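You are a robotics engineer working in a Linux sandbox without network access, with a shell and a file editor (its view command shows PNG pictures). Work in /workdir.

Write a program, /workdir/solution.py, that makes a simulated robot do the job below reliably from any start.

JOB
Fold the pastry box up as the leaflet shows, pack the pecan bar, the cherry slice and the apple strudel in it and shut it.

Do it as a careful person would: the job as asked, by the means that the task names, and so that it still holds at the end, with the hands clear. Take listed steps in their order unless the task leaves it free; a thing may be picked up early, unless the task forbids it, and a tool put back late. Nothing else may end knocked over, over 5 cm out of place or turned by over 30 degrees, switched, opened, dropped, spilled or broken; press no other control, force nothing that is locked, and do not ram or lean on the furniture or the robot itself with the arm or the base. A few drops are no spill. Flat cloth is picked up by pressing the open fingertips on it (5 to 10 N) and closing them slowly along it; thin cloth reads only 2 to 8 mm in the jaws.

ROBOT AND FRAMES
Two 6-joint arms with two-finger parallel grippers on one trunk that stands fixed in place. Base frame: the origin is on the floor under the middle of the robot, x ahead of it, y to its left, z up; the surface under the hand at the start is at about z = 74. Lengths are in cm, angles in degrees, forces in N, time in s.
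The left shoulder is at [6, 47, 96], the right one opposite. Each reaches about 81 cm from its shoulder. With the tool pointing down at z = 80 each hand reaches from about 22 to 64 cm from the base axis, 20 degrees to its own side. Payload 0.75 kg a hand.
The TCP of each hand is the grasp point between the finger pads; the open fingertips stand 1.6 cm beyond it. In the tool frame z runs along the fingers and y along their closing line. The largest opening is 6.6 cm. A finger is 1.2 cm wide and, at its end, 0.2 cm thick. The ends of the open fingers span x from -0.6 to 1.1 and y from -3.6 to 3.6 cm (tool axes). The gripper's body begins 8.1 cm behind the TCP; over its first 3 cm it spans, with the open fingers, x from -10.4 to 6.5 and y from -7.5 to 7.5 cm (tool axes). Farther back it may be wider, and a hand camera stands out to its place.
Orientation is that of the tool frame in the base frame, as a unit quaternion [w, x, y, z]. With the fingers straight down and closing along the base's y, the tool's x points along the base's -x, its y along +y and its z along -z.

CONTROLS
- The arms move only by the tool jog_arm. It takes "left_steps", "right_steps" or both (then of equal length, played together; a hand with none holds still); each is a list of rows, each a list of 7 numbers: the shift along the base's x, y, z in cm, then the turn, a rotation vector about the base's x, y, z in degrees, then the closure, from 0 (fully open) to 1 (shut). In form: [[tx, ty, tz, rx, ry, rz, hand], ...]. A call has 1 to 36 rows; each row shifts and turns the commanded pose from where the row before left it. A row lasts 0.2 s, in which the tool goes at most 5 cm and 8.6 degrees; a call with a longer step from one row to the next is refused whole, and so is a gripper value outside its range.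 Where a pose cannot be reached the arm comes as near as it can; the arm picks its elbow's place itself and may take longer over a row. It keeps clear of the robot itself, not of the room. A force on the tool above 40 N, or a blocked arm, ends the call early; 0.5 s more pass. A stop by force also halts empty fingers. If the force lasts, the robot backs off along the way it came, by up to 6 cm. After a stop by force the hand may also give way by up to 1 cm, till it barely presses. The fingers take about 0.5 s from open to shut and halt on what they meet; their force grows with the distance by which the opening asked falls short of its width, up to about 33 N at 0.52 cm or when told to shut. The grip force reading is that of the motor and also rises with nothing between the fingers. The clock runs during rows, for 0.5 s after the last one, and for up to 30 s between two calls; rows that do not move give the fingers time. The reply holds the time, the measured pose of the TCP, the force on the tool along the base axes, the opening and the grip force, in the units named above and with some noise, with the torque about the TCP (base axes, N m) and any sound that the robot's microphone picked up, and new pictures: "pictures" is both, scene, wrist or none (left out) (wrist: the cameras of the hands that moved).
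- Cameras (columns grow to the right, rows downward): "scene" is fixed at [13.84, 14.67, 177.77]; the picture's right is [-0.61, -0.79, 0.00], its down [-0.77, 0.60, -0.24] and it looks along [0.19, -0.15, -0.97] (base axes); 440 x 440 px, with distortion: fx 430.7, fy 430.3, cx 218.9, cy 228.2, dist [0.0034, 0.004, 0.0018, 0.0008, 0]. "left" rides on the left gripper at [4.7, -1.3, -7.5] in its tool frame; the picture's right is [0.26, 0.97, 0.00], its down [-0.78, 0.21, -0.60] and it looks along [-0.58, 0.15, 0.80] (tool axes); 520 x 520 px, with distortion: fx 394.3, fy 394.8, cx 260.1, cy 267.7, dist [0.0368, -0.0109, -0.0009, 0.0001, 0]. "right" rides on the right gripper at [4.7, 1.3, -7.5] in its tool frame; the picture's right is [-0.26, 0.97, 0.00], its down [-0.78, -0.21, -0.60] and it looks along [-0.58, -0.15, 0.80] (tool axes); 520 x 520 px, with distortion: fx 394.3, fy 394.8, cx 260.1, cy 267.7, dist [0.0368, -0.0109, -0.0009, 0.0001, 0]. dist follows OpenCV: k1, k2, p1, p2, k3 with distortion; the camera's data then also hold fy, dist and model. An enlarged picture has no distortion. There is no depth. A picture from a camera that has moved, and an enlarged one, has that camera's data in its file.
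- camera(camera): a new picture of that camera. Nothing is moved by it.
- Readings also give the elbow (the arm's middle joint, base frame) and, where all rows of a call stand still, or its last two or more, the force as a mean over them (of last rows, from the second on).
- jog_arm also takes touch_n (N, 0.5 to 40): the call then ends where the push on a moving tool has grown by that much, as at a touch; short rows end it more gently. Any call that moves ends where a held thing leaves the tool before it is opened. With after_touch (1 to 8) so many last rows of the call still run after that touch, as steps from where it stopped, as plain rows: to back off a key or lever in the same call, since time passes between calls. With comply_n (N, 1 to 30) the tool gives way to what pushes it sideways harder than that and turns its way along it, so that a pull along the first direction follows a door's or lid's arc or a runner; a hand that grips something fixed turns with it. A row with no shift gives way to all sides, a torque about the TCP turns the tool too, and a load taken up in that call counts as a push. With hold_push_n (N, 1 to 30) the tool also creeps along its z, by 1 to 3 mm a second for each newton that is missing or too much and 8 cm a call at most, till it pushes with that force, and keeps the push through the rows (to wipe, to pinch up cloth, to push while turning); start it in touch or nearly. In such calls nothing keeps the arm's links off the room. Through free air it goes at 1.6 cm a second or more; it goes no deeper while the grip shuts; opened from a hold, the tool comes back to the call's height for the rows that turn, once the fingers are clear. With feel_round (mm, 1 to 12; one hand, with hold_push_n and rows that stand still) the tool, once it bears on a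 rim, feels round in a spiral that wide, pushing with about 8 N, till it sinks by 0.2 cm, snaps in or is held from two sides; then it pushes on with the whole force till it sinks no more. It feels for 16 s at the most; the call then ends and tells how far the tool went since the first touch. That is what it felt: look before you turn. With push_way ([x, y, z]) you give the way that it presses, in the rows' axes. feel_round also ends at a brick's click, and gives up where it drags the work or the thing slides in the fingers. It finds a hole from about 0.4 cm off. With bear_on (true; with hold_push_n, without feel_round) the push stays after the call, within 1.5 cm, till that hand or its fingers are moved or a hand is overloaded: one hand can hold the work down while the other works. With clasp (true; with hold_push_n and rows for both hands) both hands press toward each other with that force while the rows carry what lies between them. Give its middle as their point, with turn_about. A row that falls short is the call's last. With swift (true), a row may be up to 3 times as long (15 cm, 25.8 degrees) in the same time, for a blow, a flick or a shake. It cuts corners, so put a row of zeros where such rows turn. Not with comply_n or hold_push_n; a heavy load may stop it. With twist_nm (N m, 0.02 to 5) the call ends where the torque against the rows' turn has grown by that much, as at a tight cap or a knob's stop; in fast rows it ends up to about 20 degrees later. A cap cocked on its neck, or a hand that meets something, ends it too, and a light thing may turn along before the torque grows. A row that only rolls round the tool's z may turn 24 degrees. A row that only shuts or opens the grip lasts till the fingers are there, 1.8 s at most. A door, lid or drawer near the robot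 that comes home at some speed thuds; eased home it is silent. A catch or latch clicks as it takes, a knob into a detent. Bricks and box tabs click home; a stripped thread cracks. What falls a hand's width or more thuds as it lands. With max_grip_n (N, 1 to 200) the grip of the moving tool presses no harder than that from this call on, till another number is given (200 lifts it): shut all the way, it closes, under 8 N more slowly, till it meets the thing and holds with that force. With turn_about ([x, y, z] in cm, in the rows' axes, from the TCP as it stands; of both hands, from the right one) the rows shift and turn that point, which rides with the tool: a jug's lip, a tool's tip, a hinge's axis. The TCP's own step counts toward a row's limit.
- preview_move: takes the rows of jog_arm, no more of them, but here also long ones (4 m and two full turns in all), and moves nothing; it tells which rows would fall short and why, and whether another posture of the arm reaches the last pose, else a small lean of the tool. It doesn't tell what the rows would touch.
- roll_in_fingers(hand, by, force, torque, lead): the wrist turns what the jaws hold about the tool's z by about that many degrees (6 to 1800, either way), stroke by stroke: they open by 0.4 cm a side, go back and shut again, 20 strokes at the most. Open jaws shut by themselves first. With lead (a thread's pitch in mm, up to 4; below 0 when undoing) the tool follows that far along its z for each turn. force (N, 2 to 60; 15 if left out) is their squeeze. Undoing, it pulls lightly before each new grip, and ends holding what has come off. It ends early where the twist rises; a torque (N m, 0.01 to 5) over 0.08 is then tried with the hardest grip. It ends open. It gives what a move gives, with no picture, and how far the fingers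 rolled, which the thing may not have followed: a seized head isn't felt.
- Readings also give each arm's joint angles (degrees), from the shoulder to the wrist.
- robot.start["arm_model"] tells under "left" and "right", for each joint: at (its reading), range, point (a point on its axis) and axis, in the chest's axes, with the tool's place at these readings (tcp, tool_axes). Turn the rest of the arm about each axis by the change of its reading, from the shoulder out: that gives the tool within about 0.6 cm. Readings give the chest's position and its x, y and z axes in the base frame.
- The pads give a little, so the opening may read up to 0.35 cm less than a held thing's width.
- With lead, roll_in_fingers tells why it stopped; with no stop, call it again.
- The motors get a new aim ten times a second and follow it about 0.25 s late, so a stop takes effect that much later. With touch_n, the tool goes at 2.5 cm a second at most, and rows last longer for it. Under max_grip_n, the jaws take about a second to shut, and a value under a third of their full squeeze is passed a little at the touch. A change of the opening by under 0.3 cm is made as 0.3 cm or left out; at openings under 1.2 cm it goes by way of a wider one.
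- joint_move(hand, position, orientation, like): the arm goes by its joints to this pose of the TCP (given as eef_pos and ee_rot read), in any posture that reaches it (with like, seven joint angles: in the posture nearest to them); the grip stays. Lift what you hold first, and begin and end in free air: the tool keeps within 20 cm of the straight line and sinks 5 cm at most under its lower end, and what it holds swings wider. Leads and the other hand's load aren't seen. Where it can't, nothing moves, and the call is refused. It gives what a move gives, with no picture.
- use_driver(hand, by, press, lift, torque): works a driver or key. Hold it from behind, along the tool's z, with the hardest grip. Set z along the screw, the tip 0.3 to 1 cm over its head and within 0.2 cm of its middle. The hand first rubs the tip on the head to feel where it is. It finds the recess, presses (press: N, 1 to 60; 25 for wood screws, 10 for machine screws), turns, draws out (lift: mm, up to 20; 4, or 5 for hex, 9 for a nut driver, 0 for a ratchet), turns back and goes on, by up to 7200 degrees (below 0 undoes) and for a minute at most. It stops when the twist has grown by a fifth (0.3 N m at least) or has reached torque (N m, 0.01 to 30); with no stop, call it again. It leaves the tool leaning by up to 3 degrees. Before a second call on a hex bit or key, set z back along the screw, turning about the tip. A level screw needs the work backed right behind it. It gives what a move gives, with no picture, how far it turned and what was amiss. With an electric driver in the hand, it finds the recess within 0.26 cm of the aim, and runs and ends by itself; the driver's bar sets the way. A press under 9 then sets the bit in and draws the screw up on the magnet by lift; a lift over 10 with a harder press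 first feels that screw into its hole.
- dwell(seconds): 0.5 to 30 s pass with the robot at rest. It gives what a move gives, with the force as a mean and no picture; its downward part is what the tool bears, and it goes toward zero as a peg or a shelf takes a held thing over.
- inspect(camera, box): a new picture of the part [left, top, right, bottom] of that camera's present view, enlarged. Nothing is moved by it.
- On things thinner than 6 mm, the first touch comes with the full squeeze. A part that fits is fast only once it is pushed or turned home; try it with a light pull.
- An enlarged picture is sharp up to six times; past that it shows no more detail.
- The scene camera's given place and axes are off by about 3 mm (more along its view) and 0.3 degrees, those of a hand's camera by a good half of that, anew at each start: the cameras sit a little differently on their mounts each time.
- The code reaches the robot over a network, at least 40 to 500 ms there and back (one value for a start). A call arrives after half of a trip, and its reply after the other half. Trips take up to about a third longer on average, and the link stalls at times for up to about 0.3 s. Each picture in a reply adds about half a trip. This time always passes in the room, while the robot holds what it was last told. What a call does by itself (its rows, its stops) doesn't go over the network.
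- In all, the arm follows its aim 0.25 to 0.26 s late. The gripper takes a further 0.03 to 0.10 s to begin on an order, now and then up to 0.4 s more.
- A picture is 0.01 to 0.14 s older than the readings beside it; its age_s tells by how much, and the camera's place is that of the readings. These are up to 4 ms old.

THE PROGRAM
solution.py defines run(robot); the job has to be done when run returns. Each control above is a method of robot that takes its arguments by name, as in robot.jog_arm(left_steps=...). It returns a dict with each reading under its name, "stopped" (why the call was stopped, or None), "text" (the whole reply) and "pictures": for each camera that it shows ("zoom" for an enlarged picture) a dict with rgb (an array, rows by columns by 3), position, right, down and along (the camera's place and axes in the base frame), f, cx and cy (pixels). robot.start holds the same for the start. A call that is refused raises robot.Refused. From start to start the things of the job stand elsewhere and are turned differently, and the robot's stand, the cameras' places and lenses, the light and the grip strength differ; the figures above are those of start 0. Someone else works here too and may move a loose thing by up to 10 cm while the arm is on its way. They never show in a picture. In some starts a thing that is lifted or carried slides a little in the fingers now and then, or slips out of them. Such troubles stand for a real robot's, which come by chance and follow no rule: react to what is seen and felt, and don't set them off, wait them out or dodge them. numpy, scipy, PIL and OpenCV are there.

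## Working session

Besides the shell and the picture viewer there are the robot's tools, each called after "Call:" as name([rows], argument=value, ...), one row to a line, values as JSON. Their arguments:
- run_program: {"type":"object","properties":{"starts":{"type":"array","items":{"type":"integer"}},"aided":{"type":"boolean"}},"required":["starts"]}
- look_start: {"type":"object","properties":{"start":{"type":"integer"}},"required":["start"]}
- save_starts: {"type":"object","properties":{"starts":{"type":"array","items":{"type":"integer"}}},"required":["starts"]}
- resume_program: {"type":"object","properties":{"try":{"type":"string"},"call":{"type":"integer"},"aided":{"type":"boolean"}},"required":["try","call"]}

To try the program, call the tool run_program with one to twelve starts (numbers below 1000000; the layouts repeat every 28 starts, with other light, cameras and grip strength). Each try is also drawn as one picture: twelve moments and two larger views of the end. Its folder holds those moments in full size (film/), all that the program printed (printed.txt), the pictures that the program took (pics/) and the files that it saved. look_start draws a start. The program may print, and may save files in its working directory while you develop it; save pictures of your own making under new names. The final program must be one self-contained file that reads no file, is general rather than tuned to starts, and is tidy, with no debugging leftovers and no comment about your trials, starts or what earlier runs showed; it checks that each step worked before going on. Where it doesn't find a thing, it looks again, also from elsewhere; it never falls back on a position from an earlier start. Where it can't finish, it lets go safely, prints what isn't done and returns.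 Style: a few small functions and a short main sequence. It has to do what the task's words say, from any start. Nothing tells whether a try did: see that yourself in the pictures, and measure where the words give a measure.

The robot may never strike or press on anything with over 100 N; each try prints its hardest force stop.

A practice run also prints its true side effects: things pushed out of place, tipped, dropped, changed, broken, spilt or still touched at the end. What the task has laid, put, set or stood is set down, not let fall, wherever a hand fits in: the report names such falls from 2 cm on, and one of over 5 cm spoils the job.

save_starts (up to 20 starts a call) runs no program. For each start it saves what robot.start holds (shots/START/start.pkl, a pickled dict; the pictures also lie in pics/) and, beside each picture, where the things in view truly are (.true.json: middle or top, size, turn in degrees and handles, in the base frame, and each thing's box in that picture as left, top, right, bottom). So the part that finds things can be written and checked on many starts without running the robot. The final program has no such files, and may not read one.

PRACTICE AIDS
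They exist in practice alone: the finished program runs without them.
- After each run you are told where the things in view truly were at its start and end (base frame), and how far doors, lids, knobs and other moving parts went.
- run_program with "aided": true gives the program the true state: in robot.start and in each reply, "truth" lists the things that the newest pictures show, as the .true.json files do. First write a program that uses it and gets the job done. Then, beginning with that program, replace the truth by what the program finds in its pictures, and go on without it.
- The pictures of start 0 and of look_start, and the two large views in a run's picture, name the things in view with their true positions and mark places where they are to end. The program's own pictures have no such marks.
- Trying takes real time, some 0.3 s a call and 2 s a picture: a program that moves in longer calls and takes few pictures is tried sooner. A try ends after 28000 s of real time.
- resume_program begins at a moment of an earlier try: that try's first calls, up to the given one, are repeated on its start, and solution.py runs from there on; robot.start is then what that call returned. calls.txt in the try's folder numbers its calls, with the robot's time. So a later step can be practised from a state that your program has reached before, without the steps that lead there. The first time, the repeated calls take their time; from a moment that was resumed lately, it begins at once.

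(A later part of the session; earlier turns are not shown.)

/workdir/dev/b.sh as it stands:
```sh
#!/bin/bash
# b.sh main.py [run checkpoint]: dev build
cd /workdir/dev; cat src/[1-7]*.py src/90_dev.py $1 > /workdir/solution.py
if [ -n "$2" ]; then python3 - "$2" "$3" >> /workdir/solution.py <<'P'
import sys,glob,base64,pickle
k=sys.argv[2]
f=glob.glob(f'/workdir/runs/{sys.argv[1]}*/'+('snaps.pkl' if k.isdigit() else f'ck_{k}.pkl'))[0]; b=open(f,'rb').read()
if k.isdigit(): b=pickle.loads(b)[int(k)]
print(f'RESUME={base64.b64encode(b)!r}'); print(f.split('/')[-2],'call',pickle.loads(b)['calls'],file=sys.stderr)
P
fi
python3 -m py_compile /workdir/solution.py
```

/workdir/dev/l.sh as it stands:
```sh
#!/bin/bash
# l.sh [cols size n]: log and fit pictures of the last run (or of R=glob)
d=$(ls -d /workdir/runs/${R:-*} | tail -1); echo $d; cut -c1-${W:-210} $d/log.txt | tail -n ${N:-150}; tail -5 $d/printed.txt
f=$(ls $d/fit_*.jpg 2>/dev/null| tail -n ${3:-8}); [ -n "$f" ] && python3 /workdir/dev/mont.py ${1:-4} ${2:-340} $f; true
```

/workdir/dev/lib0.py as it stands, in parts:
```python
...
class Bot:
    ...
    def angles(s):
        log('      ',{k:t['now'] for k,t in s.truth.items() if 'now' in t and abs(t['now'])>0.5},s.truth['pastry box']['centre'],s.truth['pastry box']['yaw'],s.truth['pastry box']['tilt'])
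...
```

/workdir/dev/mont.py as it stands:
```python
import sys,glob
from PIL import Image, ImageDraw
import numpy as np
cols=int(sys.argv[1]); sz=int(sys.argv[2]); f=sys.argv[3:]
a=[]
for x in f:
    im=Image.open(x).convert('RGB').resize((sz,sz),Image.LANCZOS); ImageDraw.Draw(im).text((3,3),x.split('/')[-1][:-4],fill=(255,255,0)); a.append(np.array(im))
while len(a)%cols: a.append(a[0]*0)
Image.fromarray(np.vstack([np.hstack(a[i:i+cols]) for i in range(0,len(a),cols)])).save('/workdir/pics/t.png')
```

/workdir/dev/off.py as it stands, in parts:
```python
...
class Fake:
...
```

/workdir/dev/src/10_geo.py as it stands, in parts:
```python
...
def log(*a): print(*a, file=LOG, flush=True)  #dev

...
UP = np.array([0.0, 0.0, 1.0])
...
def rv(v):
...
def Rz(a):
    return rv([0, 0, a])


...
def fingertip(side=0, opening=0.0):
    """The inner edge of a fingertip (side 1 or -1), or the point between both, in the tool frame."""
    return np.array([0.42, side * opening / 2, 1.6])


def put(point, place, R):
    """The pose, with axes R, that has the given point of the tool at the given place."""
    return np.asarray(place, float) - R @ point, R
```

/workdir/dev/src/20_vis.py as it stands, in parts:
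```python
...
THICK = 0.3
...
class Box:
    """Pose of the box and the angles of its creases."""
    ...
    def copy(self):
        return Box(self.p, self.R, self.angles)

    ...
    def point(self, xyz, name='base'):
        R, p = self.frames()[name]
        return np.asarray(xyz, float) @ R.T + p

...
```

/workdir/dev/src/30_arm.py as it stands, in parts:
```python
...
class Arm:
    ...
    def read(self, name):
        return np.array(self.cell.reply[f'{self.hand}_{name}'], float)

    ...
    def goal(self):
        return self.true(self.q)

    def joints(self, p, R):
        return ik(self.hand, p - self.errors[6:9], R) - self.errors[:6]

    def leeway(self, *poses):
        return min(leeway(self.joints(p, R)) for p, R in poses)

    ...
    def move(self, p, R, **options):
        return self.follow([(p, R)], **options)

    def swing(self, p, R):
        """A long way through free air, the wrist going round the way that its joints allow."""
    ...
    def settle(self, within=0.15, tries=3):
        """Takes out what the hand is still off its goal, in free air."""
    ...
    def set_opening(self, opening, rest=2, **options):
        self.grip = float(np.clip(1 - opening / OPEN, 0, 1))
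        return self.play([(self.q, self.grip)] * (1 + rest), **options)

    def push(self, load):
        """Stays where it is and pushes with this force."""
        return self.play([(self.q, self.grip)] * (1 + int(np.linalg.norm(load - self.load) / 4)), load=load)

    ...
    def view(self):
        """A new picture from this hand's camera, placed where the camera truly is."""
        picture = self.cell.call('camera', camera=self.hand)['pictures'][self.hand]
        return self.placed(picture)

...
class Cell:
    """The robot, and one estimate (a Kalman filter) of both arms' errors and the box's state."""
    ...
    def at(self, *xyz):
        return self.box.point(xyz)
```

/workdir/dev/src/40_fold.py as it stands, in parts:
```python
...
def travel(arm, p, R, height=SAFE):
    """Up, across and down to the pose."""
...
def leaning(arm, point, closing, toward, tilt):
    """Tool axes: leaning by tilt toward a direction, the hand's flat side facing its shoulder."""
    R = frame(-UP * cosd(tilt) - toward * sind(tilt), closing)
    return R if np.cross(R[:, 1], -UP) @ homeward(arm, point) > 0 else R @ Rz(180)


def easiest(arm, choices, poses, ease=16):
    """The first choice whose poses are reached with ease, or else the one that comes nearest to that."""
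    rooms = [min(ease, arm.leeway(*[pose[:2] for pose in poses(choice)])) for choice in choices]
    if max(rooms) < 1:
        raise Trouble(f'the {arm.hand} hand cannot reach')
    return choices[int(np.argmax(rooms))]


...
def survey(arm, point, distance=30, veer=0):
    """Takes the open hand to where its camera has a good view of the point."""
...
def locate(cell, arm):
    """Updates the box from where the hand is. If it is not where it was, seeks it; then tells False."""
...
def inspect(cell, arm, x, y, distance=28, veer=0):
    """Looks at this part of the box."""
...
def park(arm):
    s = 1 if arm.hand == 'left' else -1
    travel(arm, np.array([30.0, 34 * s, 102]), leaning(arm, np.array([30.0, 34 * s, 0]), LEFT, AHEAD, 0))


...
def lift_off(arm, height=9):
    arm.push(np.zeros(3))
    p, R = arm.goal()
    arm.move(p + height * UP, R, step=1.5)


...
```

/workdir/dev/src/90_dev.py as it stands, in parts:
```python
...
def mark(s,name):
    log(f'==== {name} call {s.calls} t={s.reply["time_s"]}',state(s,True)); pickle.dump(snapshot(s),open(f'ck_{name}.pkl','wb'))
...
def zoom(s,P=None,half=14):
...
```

View /workdir/pics/t.png

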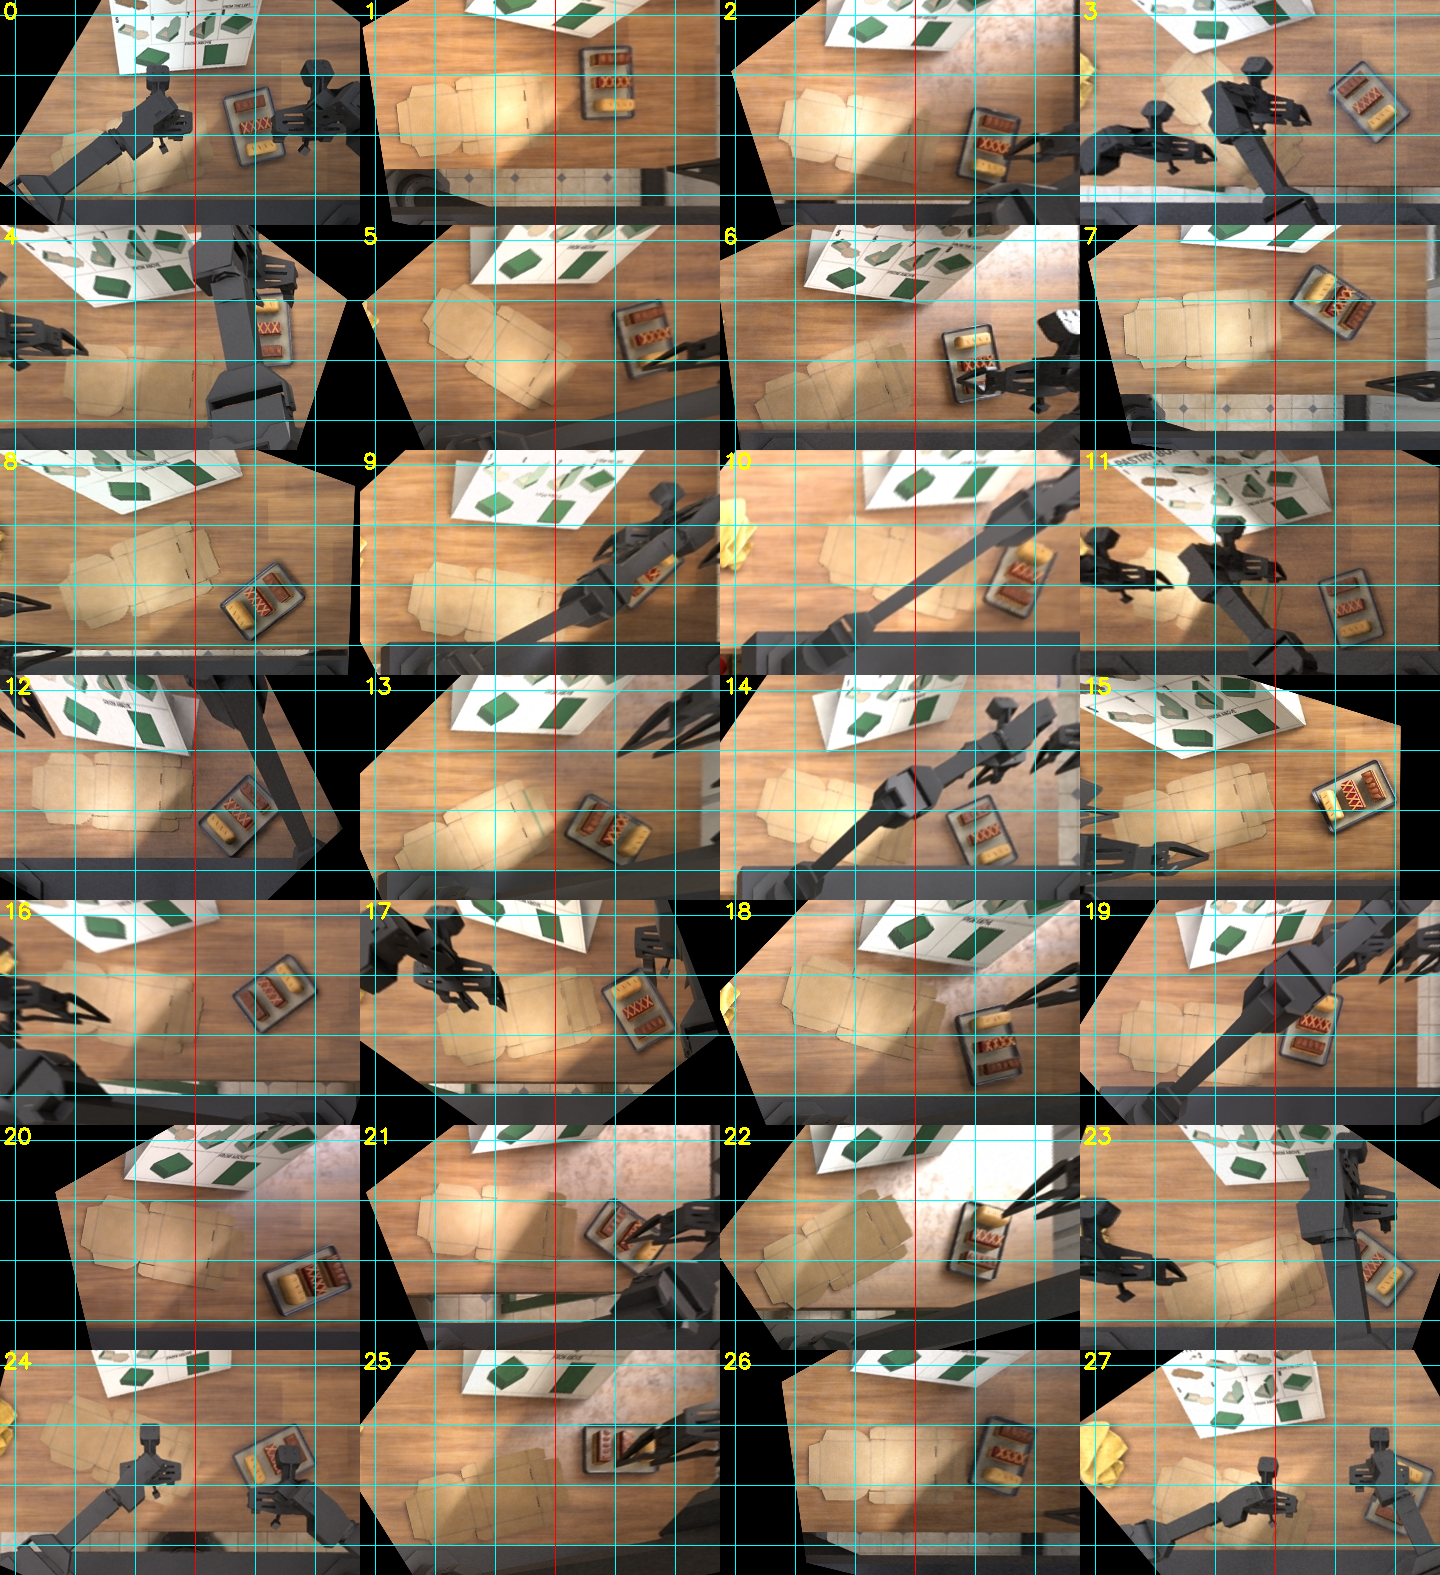

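```bash
cd /workdir/dev; cat > src/70_pack.py <<'P'


# ---------------------------------------------------------------- the pastries
PAD = np.array([0.42, 0, 1.0])
SOFT = 3.5


def find_pastry(cell, name):
    cell.right.view()
    t = cell.truth[name]
    return np.array([*t['centre'][:2], t['foot_top_z'][1]]), t['yaw'], t['size'][2]


def pack(cell, name, lowered, laid):
    arm, box = cell.right, cell.box
    top, yaw, height = find_pastry(cell, name)
    X, Y, _ = box.R.T
    spot = cell.at(lowered, 0.2, THICK + height - 0.7)
    turn = Rz(yaw) @ box.R.T

    def poses(choice):
        R, flip = choice
        return [put(PAD, point + z * UP, S) for z in (0, 7) for point, S in ((top - 0.7 * UP, Rz(flip) @ turn @ R), (spot, R))]
    choices = [(leaning(arm, spot, X, -Y, tilt), flip) for tilt in range(0, 40, 3) for flip in (0, 180)]
    choice = easiest(arm, choices, poses, 12)
    grasp, place, over_grasp, over_place = poses(choice)
    log('tilt', np.degrees(np.arccos(-choice[0][2, 2])), choice[1], arm.leeway(*poses(choice)))  #dev
    travel(arm, *over_grasp)
    arm.set_opening(6, 0)
    arm.view()
    arm.move(grasp[0] + 2.5 * UP, grasp[1], step=1.5)
    arm.settle(0.2)
    arm.move(*grasp, step=0.7)
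    arm.set_opening(0, 6, max_grip_n=SOFT)
    width = arm.read('opening')
    arm.move(*over_grasp, step=1.2)
    arm.swing(*over_place)
    locate(cell, arm)
    R = place[1]
    for x, z, step in ((lowered, 3.2, 1.2), (lowered, 0.3, 0.6), (laid, 0.3, 0.3), (laid, 0, 0.3)):
        arm.move(*put(PAD, cell.at(x, 0.2, THICK + height - 0.7 + z), R), step=step)
        if z > 1:
            arm.settle(0.15)
    arm.set_opening(width + 0.7, 3)
    lift_off(arm, 8)
P
cat > m1.py <<'P'
def main(cell):
    L,Rr=cell.left,cell.right
    park(L)
    inspect(cell,Rr,0,0)
    survey(Rr,np.array([44,-27,75.]),30); Rr.view()
    cell.verbose=1
    for n,a,b in (('pecan bar',3.9,3.9),('cherry slice',-1.5,0.55),('apple strudel',-4.4,-4.4)):
        pack(cell,n,a,b); Rr.view(); t=cell.truth
        log('  >>',[(m[:3],((np.array(t[m]['centre'])-t['pastry box']['centre'])@Rz(t['pastry box']['yaw'])).round(1),t[m]['yaw']-t['pastry box']['yaw'],t[m]['tilt']) for m in ('pecan bar','cherry slice','apple strudel')])
    cell.verbose=0
    inspect(cell,Rr,0,0); cell.mark('packed')
P
./b.sh m1.py 062 rw
```

```text
062_start15 call 599
```

Call:
resume_program(try="062_start15", call=599, aided=true)

```text
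start 15: the program ran to its end; ended at 1226 s after 78 calls; force stops 0; side effects: none; picture: runs/063_start15/film.png
truly, at the start (base frame, cm): pastry box middle [40.1, 19.1, 74.1], turned 15.0 degrees; pecan bar middle [47.5, -34.0, 75.6], turned 115.0 degrees; pastry box inside top [40.1, 19.3, 74.3], turned 15.0 degrees; cherry slice middle [44.4, -27.3, 75.5], turned 115.0 degrees; apple strudel middle [41.2, -20.6, 75.8], turned 113.0 degrees; pastry box front wall middle [42.9, 8.3, 74.1], turned to -0.0 degrees (shut 90.0, open 0.0); pastry box left side middle [29.8, 16.4, 74.1], turned to 0.0 degrees (shut 90.0, open 0.0); pastry box wall top middle [43.6, 5.8, 74.1], turned to -0.0 degrees (shut 90.0, open 0.0); pastry box left front ear middle [32.7, 5.4, 74.1], turned to -0.0 degrees (shut 90.0, open 0.0); pastry box inner wall middle [44.2, 3.3, 74.1], turned to -0.0 degrees (shut 90.0, open 0.0); pastry box right side middle [50.4, 21.8, 74.1], turned to 0.0 degrees (shut 90.0, open 0.0); pastry box back wall middle [37.3, 29.9, 74.1], turned to -0.0 degrees (shut 90.0, open 0.0); pastry box right front ear middle [53.3, 10.7, 74.1], turned to -0.0 degrees (shut 90.0, open 0.0); pastry box left back ear middle [27.0, 27.2, 74.1], turned to 0.0 degrees (shut 90.0, open 0.0); pastry box right back ear middle [47.6, 32.5, 74.1], turned to 0.0 degrees (shut 90.0, open 0.0); pastry box lid middle [34.6, 40.2, 74.1], turned to 0.0 degrees (shut 90.0, open 0.0)
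truly, at the end (base frame, cm): pastry box middle [42.4, 2.0, 74.1], turned -2.0 degrees; pecan bar middle [47.2, 2.4, 75.5], turned 178.0 degrees; pastry box inside top [42.4, 2.1, 74.3], turned -2.0 degrees; cherry slice middle [42.7, 3.4, 75.4], turned 179.0 degrees; apple strudel middle [37.9, 2.8, 75.7], turned 177.0 degrees; pastry box wall top middle [42.2, -6.6, 78.7], turned to 79.2 degrees (shut 90.0, open 0.0); pastry box inner wall middle [42.2, -6.3, 76.6], turned to 99.7 degrees (shut 90.0, open 0.0); pastry box front wall middle [42.1, -7.0, 76.4], turned to 89.5 degrees (shut 90.0, open 0.0); pastry box left side middle [34.0, 2.2, 76.4], turned to 88.6 degrees (shut 90.0, open 0.0); pastry box right front ear middle [47.7, -6.8, 76.5], turned to 89.6 degrees (shut 90.0, open 0.0); pastry box right side middle [50.9, 1.7, 76.4], turned to 88.6 degrees (shut 90.0, open 0.0); pastry box left back ear middle [36.7, 10.5, 76.5], turned to 93.6 degrees (shut 90.0, open 0.0); pastry box right back ear middle [48.6, 10.2, 76.5], turned to 93.4 degrees (shut 90.0, open 0.0); pastry box back wall middle [42.7, 13.1, 74.1], turned to 0.0 degrees (shut 90.0, open 0.0); pastry box left lid wing middle [34.9, 24.3, 75.9], turned to 83.6 degrees (shut 90.0, open 0.0); pastry box lid flap middle [43.3, 32.0, 76.0], turned to 93.7 degrees (shut 90.0, open 0.0)
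truly, parts that move: pastry box front wall turns from 90 (shut) to 0 (open) degrees: -0 at the start, -0 to 90.6 on the way, 89.5 at the end; pastry box left side turns from 90 (shut) to 0 (open) degrees: 0 at the start, 0 to 88.7 on the way, 88.6 at the end; pastry box wall top turns from 90 (shut) to 0 (open) degrees: -0 at the start, -0 to 81.2 on the way, 79.2 at the end; pastry box left front ear turns from 90 (shut) to 0 (open) degrees: -0 at the start, -0 to -0 on the way, -0 at the end; pastry box inner wall turns from 90 (shut) to 0 (open) degrees: -0 at the start, -0 to 121.6 on the way, 99.7 at the end; pastry box right side turns from 90 (shut) to 0 (open) degrees: 0 at the start, 0 to 88.7 on the way, 88.6 at the end; pastry box back wall turns from 90 (shut) to 0 (open) degrees: -0 at the start, -1.7 to -0 on the way, 0 at the end; pastry box right front ear turns from 90 (shut) to 0 (open) degrees: -0 at the start, -0 to 89.6 on the way, 89.6 at the end
```

```bash
cd /workdir/dev; ./l.sh 4 340 8; d=$(ls -d ../runs/* | tail -1); python3 mont.py 4 340 $(ls $d/pics/*right.png | tail -12)
```

```text
/workdir/runs/063_start15
603   look37 q=0.61 218 [218, 218, 218, 218] step [ 0.  -0.2  0.3 -0.1  0.   0.1] err [0.4 0.5 0.1] top=89±1(79) inner=90±1(100)
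tilt 21.0 180 7.105982625501035
607r 6.4,-36.1,12.5 e-0.0,0.0,0.2 F3,1,1 w6.56/0  front=89.5 top=79.3 inner=99.7 flap=93.8 left=88.6 LFE=89.6 LBE=93.6 LW=83.6 right=88.6 RFE=89.6 RBE=93.4 RW=86.7 @42.1,1.9,-2 
608r 6.4,-36.3,8.4 e-0.0,-0.1,-0.1 F1,1,3 w6.56/0   
609r 6.3,-36.3,8.3 e-0.1,-0.1,-0.2 F0,-0,3 w5.95/0   
611r 6.3,-36.4,3.9 e-0.1,-0.2,-0.1 F1,0,3 w5.95/0   
612r 6.4,-36.0,4.0 e-0.0,0.2,-0.1 F-6,-2,2 w5.95/0   
613r 6.6,-36.1,1.6 e0.2,0.1,0.0 F-1,-1,3 w5.95/0   
614r 6.5,-36.0,1.5 e0.1,0.2,-0.1 F-4,-1,3 w3.65/5   
615r 6.4,-35.8,8.5 e-0.0,0.3,-0.0 F1,0,-7 w3.65/5   
616r 3.5,0.7,8.6 e-0.4,0.3,0.2 F-9,-13,0 w3.65/5   
617   look38 q=0.45 103 [77, 103, 103, 102] step [ 0.2 -0.2 -0.1  0.2 -0.   0.1] err [ 0.3  0.5 -0.2] top=89±1(79) inner=90±1(100)
618r 3.4,0.9,4.9 e-0.5,0.4,0.3 F-0,-0,2 w3.65/5   
619r 3.8,0.8,4.6 e-0.1,0.3,0.0 F-0,1,2 w3.65/5   
620r 3.7,0.3,4.2 e-0.2,-0.1,-0.4 F10,12,-5 w3.65/5   
621r 4.2,0.5,4.9 e0.3,0.1,0.2 F10,13,-4 w3.65/5   
622r 4.0,0.2,1.8 e0.1,-0.2,0.1 F-3,-3,3 w3.65/5   
623r 4.0,0.2,1.7 e0.1,-0.2,-0.0 F-5,-7,3 w3.65/5   
624r 4.0,0.2,1.6 e0.1,-0.2,0.2 F-3,-5,2 w3.65/5   
625r 4.0,0.2,1.5 e0.1,-0.2,0.1 F-2,-2,2 w4.35/0   
626r 4.0,0.2,1.5 e0.1,-0.2,0.0 F-1,-3,2 w4.35/0   
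627r 3.9,0.3,9.2 e0.0,-0.1,-0.2 F2,3,-5 w4.35/0   
  >> [('pec', array([4. , 0.3, 1.4]), 180.0, 0), ('che', array([  3.3, -29.1,   1.4]), 117.0, 0), ('app', array([ -0.1, -22.5,   1.7]), 115.0, 0)]
tilt 14.999999999999996 180 12.537275728504547
630r 3.9,0.3,12.3 e0.0,-0.1,-0.1 F2,2,-5 w4.35/0   
631r 3.4,-29.6,12.5 e0.1,-0.0,0.1 F7,5,-2 w4.35/0   
632r 3.5,-29.6,8.6 e0.2,-0.0,0.2 F1,0,3 w4.35/0   
633r 3.5,-29.5,8.6 e0.3,0.0,0.1 F-0,0,3 w5.95/0   
635r 3.4,-29.7,4.0 e0.1,-0.1,0.1 F1,1,4 w5.95/0   
636r 3.4,-29.8,1.5 e0.1,-0.2,0.1 F-0,1,4 w5.95/0   
637r 3.3,-29.8,1.3 e0.0,-0.3,-0.1 F-1,-1,2 w3.23/6   
638r 3.3,-29.7,8.4 e0.1,-0.1,-0.1 F0,0,-6 w3.23/5   
639r -1.3,0.3,8.5 e0.2,-0.1,0.2 F-8,-11,-0 w3.23/5   
640   look39 q=0.66 119 [119, 119, 119, 119] step [ 0.1  0.1 -0.   0.  -0.  -0. ] err [ 0.4  0.6 -0.2] top=89±1(79) inner=90±1(100)
641r -1.3,0.2,4.8 e0.2,-0.1,0.3 F0,-0,3 w3.23/5   
642r -1.3,0.3,4.4 e0.2,-0.1,-0.1 F1,1,2 w3.23/5   
643r -1.6,0.3,4.1 e-0.1,-0.0,-0.4 F7,10,-4 w3.23/5   
644r -1.6,0.3,4.2 e-0.1,-0.0,-0.3 F1,2,-6 w3.23/5   
645r -1.6,0.3,1.7 e-0.1,-0.0,0.1 F-1,-3,3 w3.23/5   
646r 0.1,0.8,2.0 e-0.5,0.4,0.3 F-9,-13,2 w3.20/5   
647r 0.2,0.9,1.9 e-0.3,0.5,0.6 F-10,-13,4 w3.20/5   
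648r 0.4,0.8,1.7 e-0.1,0.4,0.4 F-7,-9,3 w3.90/0   
649r 0.4,0.8,1.7 e-0.1,0.4,0.4 F-7,-8,3 w3.90/1   
650r 0.2,0.6,9.0 e-0.3,0.2,-0.3 F1,2,-5 w3.90/0   
  >> [('pec', array([4.8, 0.6, 1.4]), 180.0, 0), ('che', array([0.2, 1.4, 1.3]), 181.0, 0), ('app', array([ -0.4, -22.6,   1.7]), 115.0, 0)]
tilt 8.999999999999984 180 12.817234975576191
653r 0.3,0.7,12.1 e-0.3,0.3,-0.2 F4,6,-4 w3.90/0   
654r -0.6,-22.8,12.2 e-0.3,0.2,-0.2 F7,7,-2 w3.90/0   
655r -0.5,-23.0,8.9 e-0.2,0.1,-0.1 F0,1,3 w3.90/0   
656r -0.5,-23.0,8.7 e-0.2,0.1,-0.2 F1,1,3 w6.02/0   
658r -0.5,-23.0,4.3 e-0.2,0.1,-0.1 F1,0,3 w6.02/0   
659r -0.5,-23.0,1.8 e-0.2,0.0,-0.1 F1,1,3 w6.02/0   
660r -0.4,-23.1,1.7 e-0.2,-0.1,-0.2 F2,1,3 w3.55/4   
661r -0.5,-22.9,8.6 e-0.2,0.2,-0.3 F1,2,-6 w3.55/4   
662r -4.6,0.5,8.9 e-0.2,0.2,0.1 F-8,-11,-1 w3.55/3   
663   look40 q=0.60 112 [83, 111, 112, 111] step [ 0.  -0.   0.4  0.2 -0.  -0. ] err [0.3 0.5 0.1] top=89±1(79) inner=90±1(100)
664r -4.8,0.5,5.1 e-0.4,0.2,0.1 F-0,-1,2 w3.55/4   
665r -4.5,0.4,5.0 e-0.1,0.1,0.0 F-6,-9,1 w3.55/4   
666r -4.5,0.3,4.9 e-0.1,0.0,-0.1 F-8,-13,0 w3.55/4   
667r -4.3,0.2,2.0 e0.1,-0.1,-0.1 F1,2,3 w3.55/4   
668r -4.4,0.1,1.9 e0.0,-0.1,-0.2 F-1,-2,2 w3.55/3   
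669r -4.3,0.2,1.7 e0.1,-0.1,-0.1 F0,0,2 w3.55/4   
670r -4.4,0.2,1.5 e-0.0,-0.1,-0.3 F2,4,3 w4.22/0   
671r -4.4,0.2,1.5 e-0.0,-0.1,-0.3 F1,2,3 w4.22/0   
672r -4.5,0.3,9.4 e-0.1,0.0,-0.4 F1,2,-5 w4.26/0   
  >> [('pec', array([4.8, 0.6, 1.4]), 180.0, 0), ('che', array([0.3, 1.4, 1.3]), 181.0, 0), ('app', array([-4.5,  0.6,  1.6]), 179.0, 0)]
677   look41 q=0.61 220 [220, 219, 220, 219] step [ 0.  -0.1  0.3  0.  -0.   0. ] err [0.3 0.5 0.3] top=89±1(79) inner=90±1(100)
==== packed call 677 t=1225.2 front=89.5 top=79.2 inner=99.7 flap=93.7 left=88.6 LFE=89.6 LBE=93.6 LW=83.6 right=88.6 RFE=89.6 RBE=93.4 RW=86.7 @42.4,2.0,-2
==== end call 677 t 1225.2 front=89.5 top=79.2 inner=99.7 flap=93.7 left=88.6 LFE=89.6 LBE=93.6 LW=83.6 right=88.6 RFE=89.6 RBE=93.4 RW=86.7 @42.4,2.0,-2
```

View /workdir/pics/t.png

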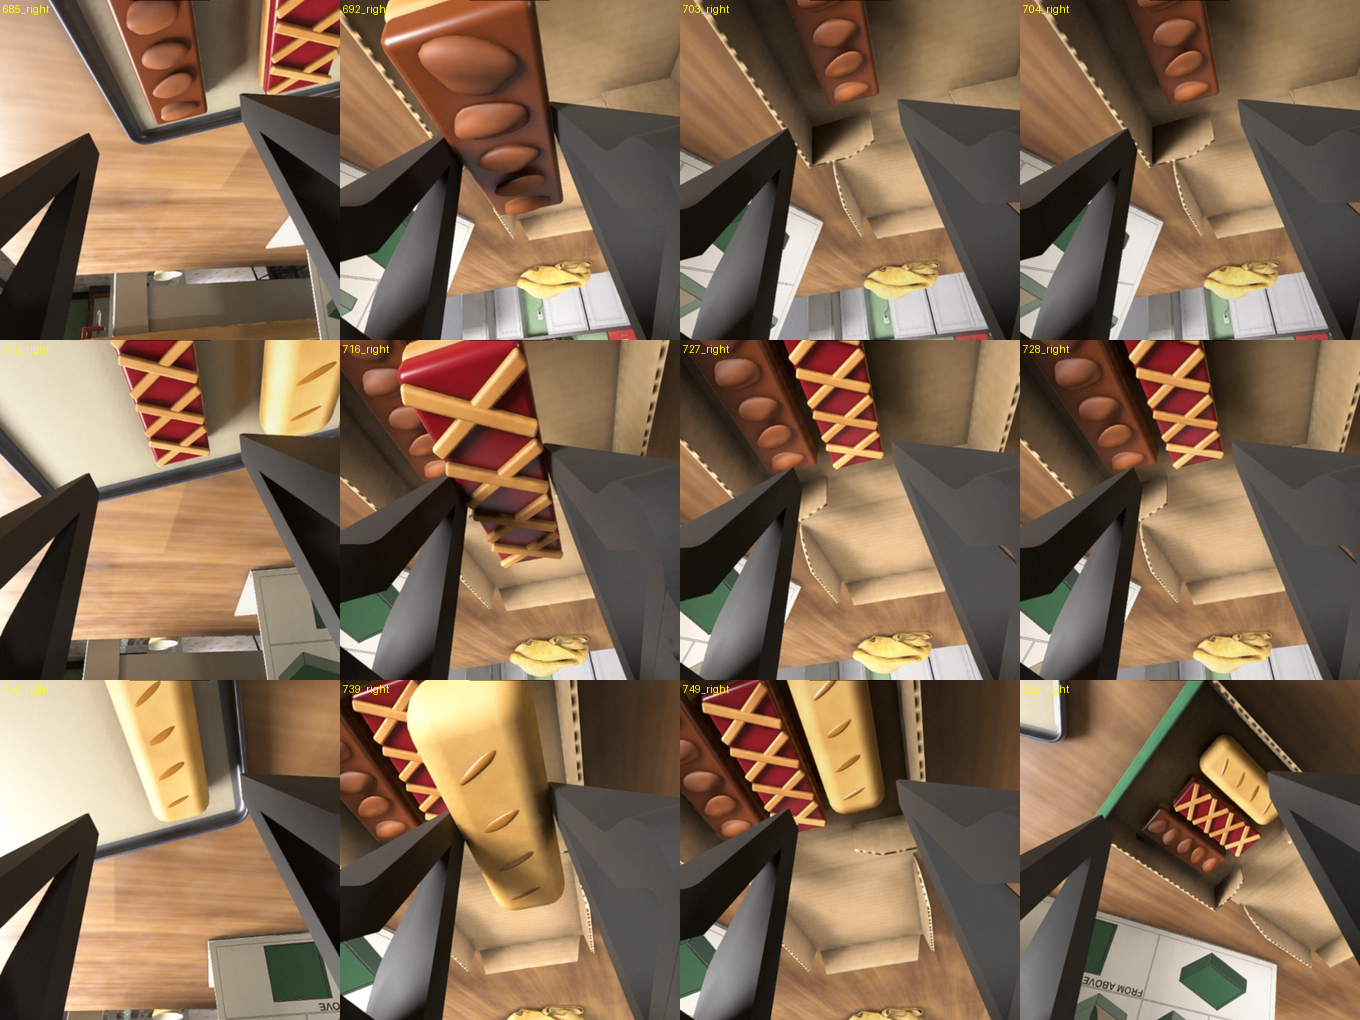

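```bash
cd /workdir/dev; cat off.py; cat > src/75_lid.py <<'P'


# ---------------------------------------------------------------- the lid
def lid_point(box, xyz, name, back, lid):
    box = box.copy()
    box.angles.update(back=back, lid=lid)
    return box.point(xyz, name)


def raise_poses(arm, box, top=60):
    X, Y, _ = box.R.T

    def poses(aside):
        R = leaning(arm, box.point([0, 30, 0]), Y, -X, aside)
        return [put(fingertip(), lid_point(box, [0, 32, THICK / 2], 'flap', 0.8 * a, 0.2 * a), rv(0.85 * a * X) @ R)
                for a in np.linspace(0, top, 7)]
    return poses(easiest(arm, range(0, 30, 3), poses))


def raise_lid(cell):
    arm = cell.left
    first, *others = raise_poses(arm, cell.box)
    travel(arm, first[0] + 5 * UP, first[1])
    arm.set_opening(4, 0, max_grip_n=8)
    arm.move(*first, step=1)
    arm.set_opening(0, 4)
    for pose in others:
        arm.move(*pose, step=1, turn=3)
    arm.set_opening(3)
    p, R = others[-1]
    arm.move(p - 5 * R[:, 2], R, step=1)
P
cat > t.py <<'P'
from off import *
P
python3 - <<'P'
import sys; sys.path.insert(0,'/workdir/dev')
print(open('/workdir/dev/off.py').read())
P
```

```text
import os,glob,json,sys; os.chdir('/tmp')
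for f in sorted(glob.glob('/workdir/dev/src/*.py')):
    if not f.endswith('80_main.py'): exec(compile(open(f).read(),f,'exec'))
from PIL import Image
def out(im,name='t'): Image.fromarray(im).save(f'/workdir/pics/{name}.png')
def sheet(ims,cols,sz=None,name='t'):
    ims=[cv2.resize(i,(sz,sz),interpolation=cv2.INTER_AREA) if sz else i for i in ims]
    while len(ims)%cols: ims.append(ims[0]*0)
    out(np.vstack([np.hstack(ims[i:i+cols]) for i in range(0,len(ims),cols)]),name)
class Fake:
    def __init__(s,n):
        s.start=pickle.load(open(f'/workdir/shots/{n}/start.pkl','rb')); s.th={}
        for f in glob.glob(f'/workdir/shots/{n}/pics/*.true.json'):
            for t in json.load(open(f))['things']: s.th[t['name']]=t
import os,glob,json,sys; os.chdir('/tmp')
for f in sorted(glob.glob('/workdir/dev/src/*.py')):
    if not f.endswith('80_main.py'): exec(compile(open(f).read(),f,'exec'))
from PIL import Image
def out(im,name='t'): Image.fromarray(im).save(f'/workdir/pics/{name}.png')
def sheet(ims,cols,sz=None,name='t'):
    ims=[cv2.resize(i,(sz,sz),interpolation=cv2.INTER_AREA) if sz else i for i in ims]
    while len(ims)%cols: ims.append(ims[0]*0)
    out(np.vstack([np.hstack(ims[i:i+cols]) for i in range(0,len(ims),cols)]),name)
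class Fake:
    def __init__(s,n):
        s.start=pickle.load(open(f'/workdir/shots/{n}/start.pkl','rb')); s.th={}
        for f in glob.glob(f'/workdir/shots/{n}/pics/*.true.json'):
            for t in json.load(open(f))['things']: s.th[t['name']]=t
```

```bash
cd /workdir/dev; cat >> src/75_lid.py <<'P'


def shut_poses(arm, box):
    X, Y, _ = box.R.T
    stations = [(10, 3, 17, 55), (25, 5, 15, 55), (45, 8, 13, 50), (65, 12, 12, 45), (80, 20, 12, 40), (88, 35, 12, 35), (90, 50, 12, 30),
                (90, 60, 12, 25), (89, 70, 12, 20), (87, 76, 12, 20), (86, 80, 12, 20), (88, 85, 12, 20), (90, 90, 12, 20)]

    def poses(aside):
        upright = leaning(arm, box.point([0, 15, 0]), X, -X, aside)
        return [put(fingertip(), lid_point(box, [0, 13.4 + u, -0.2], 'lid', back, lid), rv(-tilt * X) @ upright)
                for back, lid, u, tilt in stations]
    return poses(easiest(arm, range(0, 30, 3), poses))
P
cat > t.py <<'P'
exec(open('/workdir/dev/off.py').read())
cell=Cell(Fake(15)); L=cell.left
for x,y,yaw in ((42.4,2,-2),(40,9,-10),(40,4,0),(40,0,0)):
    b=Box([x,y,74],Rz(yaw)); b.angles.update(flap=96)
    for top in (50,70):
        try:
            P=raise_poses(L,b,top); print(x,y,top,[round(L.leeway(p)) for p in P],P[0][1][:,2],L.joints(*P[-1]))
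        except Trouble as e: print(x,y,top,e)
    P=shut_poses(L,b); print('  shut',[round(L.leeway(p)) for p in P],P[-1][1][:,2],P[0][1][:,0])
P
python3 t.py
```

```text
42.4 2 50 [40, 43, 43, 42, 39, 32, 21] [ 0.  0. -1.] [ 45.68  40.76  64.64 -30.34 104.72  43.87]
42.4 2 70 [16, 32, 48, 47, 41, 28, 13] [ 0.31 -0.01 -0.95] [ 57.51  49.21  53.22 -51.14 112.63  40.06]
  shut [30, 39, 49, 48, 46, 40, 34, 29, 24, 24, 23, 21, 19] [-0.01 -0.34 -0.94] [ 0.02  0.57 -0.82]
40 9 50 [40, 44, 46, 47, 46, 44, 35] [ 0.  0. -1.] [ 41.13  29.43  84.85 -35.34  90.87  38.7 ]
40 9 70 [35, 44, 48, 47, 42, 29, 16] [ 0.05 -0.01 -1.  ] [ 51.4   40.72  68.27 -46.22 109.63  39.39]
  shut [29, 37, 46, 51, 51, 47, 43, 40, 36, 36, 35, 33, 31] [-0.06 -0.34 -0.94] [ 0.1   0.56 -0.82]
40 4 50 [35, 44, 49, 48, 45, 36, 25] [ 0.  0. -1.] [ 46.24  33.95  76.92 -28.44 101.14  48.8 ]
40 4 70 [15, 32, 49, 51, 41, 27, 12] [ 0.26  0.   -0.97] [ 57.74  44.25  62.31 -46.41 113.73  45.87]
  shut [24, 33, 51, 46, 42, 41, 40, 35, 31, 30, 30, 28, 26] [ 0.   -0.34 -0.94] [ 0.    0.57 -0.82]
40 0 50 [37, 45, 46, 44, 41, 31, 19] [ 0.  0. -1.] [ 49.24  40.02  65.98 -27.43 106.78  49.05]
40 0 70 [12, 29, 47, 49, 43, 28, 14] [ 0.41  0.   -0.91] [ 62.29  47.16  57.9  -51.4  111.7   45.07]
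  shut [25, 35, 48, 43, 41, 41, 35, 30, 25, 24, 23, 21, 19] [ 0.   -0.34 -0.94] [ 0.    0.57 -0.82]
```

```bash
cd /workdir/dev; cat > m1.py <<'P'
def main(cell):
    L,Rr=cell.left,cell.right
    park(Rr)
    inspect(cell,L,0,22,34)
    cell.verbose=1
    cell.zoom(cell.at(0,8,5),24)
    raise_lid(cell); cell.mark('raised')
    cell.zoom(cell.at(0,8,5),24)
    P=shut_poses(L,cell.box); Y=cell.box.R[:,1]
    L.move(L.goal()[0]+4*UP,L.goal()[1])
    L.swing(P[0][0]+6*Y+14*UP,P[0][1]); L.set_opening(0.2,0,max_grip_n=11)
    L.move(P[0][0]+6*Y,P[0][1]); cell.zoom(cell.at(0,8,5),24)
    for i,p in enumerate(P):
        L.move(*p,step=0.8,turn=3)
        if i in(4,7,9,12): cell.zoom(cell.at(0,4,5),18)
    cell.mark('pressed')
    L.push(-8*UP); L.push(-8*UP); lift_off(L,14); L.push(0*UP); cell.zoom(cell.at(0,4,5),18)
P
./b.sh m1.py 063 packed
```

```text
063_start15 call 677
```

Call:
resume_program(try="063_start15", call=677, aided=true)

```text
start 15: the program ran to its end; ended at 1311 s after 47 calls; force stops 0; side effects: none; picture: runs/064_start15/film.png
truly, at the start (base frame, cm): pastry box middle [40.1, 19.1, 74.1], turned 15.0 degrees; pecan bar middle [47.5, -34.0, 75.6], turned 115.0 degrees; pastry box inside top [40.1, 19.3, 74.3], turned 15.0 degrees; cherry slice middle [44.4, -27.3, 75.5], turned 115.0 degrees; apple strudel middle [41.2, -20.6, 75.8], turned 113.0 degrees; pastry box front wall middle [42.9, 8.3, 74.1], turned to -0.0 degrees (shut 90.0, open 0.0); pastry box left side middle [29.8, 16.4, 74.1], turned to 0.0 degrees (shut 90.0, open 0.0); pastry box wall top middle [43.6, 5.8, 74.1], turned to -0.0 degrees (shut 90.0, open 0.0); pastry box left front ear middle [32.7, 5.4, 74.1], turned to -0.0 degrees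 (shut 90.0, open 0.0); pastry box inner wall middle [44.2, 3.3, 74.1], turned to -0.0 degrees (shut 90.0, open 0.0); pastry box right side middle [50.4, 21.8, 74.1], turned to 0.0 degrees (shut 90.0, open 0.0); pastry box back wall middle [37.3, 29.9, 74.1], turned to -0.0 degrees (shut 90.0, open 0.0); pastry box right front ear middle [53.3, 10.7, 74.1], turned to -0.0 degrees (shut 90.0, open 0.0); pastry box left back ear middle [27.0, 27.2, 74.1], turned to 0.0 degrees (shut 90.0, open 0.0); pastry box right back ear middle [47.6, 32.5, 74.1], turned to 0.0 degrees (shut 90.0, open 0.0); pastry box lid middle [34.6, 40.2, 74.1], turned to 0.0 degrees (shut 90.0, open 0.0)
truly, at the end (base frame, cm): pastry box middle [42.5, -0.2, 74.1], turned -2.0 degrees; pecan bar middle [47.3, 0.6, 75.5], turned 178.0 degrees; pastry box inside top [42.5, 0.0, 74.3], turned -2.0 degrees; cherry slice middle [42.7, 1.6, 75.4], turned 179.0 degrees; apple strudel middle [38.0, 1.0, 75.7], turned 176.0 degrees; pastry box wall top middle [42.2, -8.8, 78.7], turned to 79.2 degrees (shut 90.0, open 0.0); pastry box inner wall middle [42.2, -8.4, 76.6], turned to 99.7 degrees (shut 90.0, open 0.0); pastry box left side middle [34.0, 0.1, 76.4], turned to 88.6 degrees (shut 90.0, open 0.0); pastry box front wall middle [42.2, -9.1, 76.4], turned to 89.5 degrees (shut 90.0, open 0.0); pastry box right side middle [50.9, -0.5, 76.4], turned to 88.6 degrees (shut 90.0, open 0.0); pastry box left back ear middle [36.9, 8.4, 76.5], turned to 93.5 degrees (shut 90.0, open 0.0); pastry box right back ear middle [48.7, 8.0, 76.5], turned to 93.3 degrees (shut 90.0, open 0.0); pastry box back wall middle [42.9, 11.0, 74.5], turned to 8.8 degrees (shut 90.0, open 0.0); pastry box lid middle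 [43.3, 21.5, 75.9], turned to -1.8 degrees (shut 90.0, open 0.0); pastry box left lid wing middle [35.1, 21.9, 77.6], turned to 83.5 degrees (shut 90.0, open 0.0); pastry box right lid wing middle [51.3, 21.3, 77.6], turned to 86.7 degrees (shut 90.0, open 0.0)
truly, parts that move: pastry box front wall turns from 90 (shut) to 0 (open) degrees: -0 at the start, -0 to 89.5 on the way, 89.5 at the end; pastry box left side turns from 90 (shut) to 0 (open) degrees: 0 at the start, 0 to 88.6 on the way, 88.6 at the end; pastry box wall top turns from 90 (shut) to 0 (open) degrees: -0 at the start, -0 to 79.3 on the way, 79.2 at the end; pastry box left front ear turns from 90 (shut) to 0 (open) degrees: -0 at the start, -0 to -0 on the way, -0 at the end; pastry box inner wall turns from 90 (shut) to 0 (open) degrees: -0 at the start, -0 to 99.7 on the way, 99.7 at the end; pastry box right side turns from 90 (shut) to 0 (open) degrees: 0 at the start, 0 to 88.6 on the way, 88.6 at the end; pastry box back wall turns from 90 (shut) to 0 (open) degrees: -0 at the start, -0 to 44.6 on the way, 8.8 at the end; pastry box right front ear turns from 90 (shut) to 0 (open) degrees: -0 at the start, -0 to 89.6 on the way, 89.6 at the end
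```

```bash
cd /workdir/dev; ./l.sh 4 340 8
```

```text
/workdir/runs/064_start15
680   look42 q=0.66 219 [219, 219, 219, 219] step [-0.1 -0.1  0.1 -0.1 -0.   0.1] err [0.2 0.5 0.4] top=89±1(79) inner=90±1(100)
682l 0.0,29.9,12.8 e-0.0,-0.1,0.5 F2,-0,3 w6.59/0  front=89.5 top=79.2 inner=99.7 flap=93.7 left=88.6 LFE=89.6 LBE=93.6 LW=83.6 right=88.6 RFE=89.6 RBE=93.4 RW=86.7 @42.4,2.0,-2 
683l -0.1,30.1,7.1 e-0.1,-0.0,0.2 F1,-1,3 w6.59/0   
684l -0.1,30.1,6.9 e-0.2,0.1,0.0 F1,-1,4 w3.90/0   
685l -0.2,30.1,2.1 e-0.2,-0.0,0.1 F1,-1,4 w3.90/0   
686l -0.2,30.2,2.0 e-0.2,0.1,0.0 F-0,0,7 w0.26/6  flap=90.4 
687l -0.1,29.4,5.5 e-0.1,-0.0,0.1 F1,1,-7 w0.26/6  back=5.8 lid=5.0 flap=88.1 
688l -0.1,28.3,8.8 e-0.2,0.0,0.0 F-1,1,-5 w0.26/7  back=11.4 lid=9.7 flap=86.0 
689l -0.1,26.5,11.8 e-0.1,0.0,-0.0 F-7,6,-0 w0.26/7  back=17.9 lid=13.2 flap=84.1 
690l -0.1,24.3,14.5 e-0.1,0.0,-0.1 F-7,6,0 w0.26/6  back=26.7 flap=83.6 @42.4,1.5,-2 
691l -0.1,21.7,16.8 e-0.1,0.0,-0.2 F-7,8,0 w0.26/7  back=35.6 flap=83.2 
692l 0.1,18.8,18.7 e0.1,0.1,-0.1 F-7,11,-0 w0.26/7  back=44.6 flap=82.9 
693l -0.1,18.6,18.8 e-0.1,-0.1,-0.1 F-7,9,0 w2.94/0  back=8.9 lid=-2.9 flap=83.4 
694l -1.1,14.7,21.8 e-0.1,-0.2,-0.1 F-9,12,-1 w2.94/0   
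==== raised call 694 t=1258.0 front=89.5 top=79.2 inner=99.7 back=8.9 lid=-2.9 flap=83.4 left=88.6 LFE=89.6 LBE=93.5 LW=83.6 right=88.6 RFE=89.6 RBE=93.4 RW=86.7 @42.5,1.1,-2
696l -1.1,14.6,25.4 e-0.0,-0.3,-0.5 F-3,1,-4 w2.94/0   
697l -1.2,29.5,20.4 e-0.4,-7.4,2.2 F13,-2,-0 w2.94/0   
698l -0.1,36.2,18.4 e-0.1,0.2,-0.0 F9,2,-3 w2.94/0   
699l -0.1,36.2,18.4 e-0.1,0.2,0.0 F5,1,-4 w0.19/0   
700l -0.3,36.2,4.4 e-0.3,0.2,0.0 F-6,-2,4 w0.19/0   
702l -0.3,30.2,4.3 e-0.3,0.2,-0.1 F7,2,-7 w0.19/0   
703l -0.1,26.7,9.0 e-0.1,0.6,-0.2 F3,0,-6 w0.19/0  back=16.6 flap=108.8 
704l -0.0,20.4,13.7 e-0.1,0.2,0.2 F1,1,-4 w0.19/0  back=8.8 flap=94.0 @42.5,-0.2,-2 
705l 0.1,14.0,16.1 e0.0,0.2,0.3 F1,1,-4 w0.19/0   
706l 0.2,8.0,16.8 e0.1,0.1,0.3 F-7,5,1 w0.19/0   
708l 0.2,2.9,15.3 e0.2,0.1,0.4 F-9,6,-0 w0.19/0   
709l 0.1,-0.1,13.1 e0.1,-0.0,0.5 F-9,6,1 w0.19/0   
710l 0.0,-1.3,11.3 e0.0,-0.0,0.4 F-10,7,-1 w0.19/0   
712l 0.1,-2.1,9.7 e0.0,0.0,0.4 F-9,9,2 w0.19/0   
713l 0.3,-2.4,8.8 e0.3,-0.1,0.4 F1,-1,2 w0.19/0   
715l 0.2,-2.3,8.3 e0.2,0.0,0.5 F-7,8,2 w0.19/0   
716l 0.2,-2.8,7.0 e0.2,0.1,0.5 F-8,8,2 w0.19/0   
717l 0.1,-3.1,5.5 e0.1,0.0,0.5 F-9,8,3 w0.19/0   
==== pressed call 718 t=1302.4 front=89.5 top=79.2 inner=99.7 back=8.8 flap=94.0 left=88.6 LFE=89.6 LBE=93.5 LW=83.5 right=88.6 RFE=89.6 RBE=93.3 RW=86.7 @42.5,-0.2,-2
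719l 0.0,-2.9,4.5 e0.0,0.1,-0.5 F-4,5,1 w0.19/0   
720l -0.0,-2.9,4.4 e-0.0,0.2,-0.6 F-4,5,2 w0.19/0   
721l -0.1,-3.0,4.5 e-0.0,0.1,-0.5 F1,-0,-1 w0.19/0   
722l 0.0,-3.2,18.9 e0.0,-0.1,-0.1 F3,-2,-4 w0.19/0   
723l 0.0,-3.2,19.0 e0.0,-0.1,0.0 F2,-2,-4 w0.19/0   
==== end call 724 t 1310.2 front=89.5 top=79.2 inner=99.7 back=8.8 flap=94.0 left=88.6 LFE=89.6 LBE=93.5 LW=83.5 right=88.6 RFE=89.6 RBE=93.3 RW=86.7 @42.5,-0.2,-2
```

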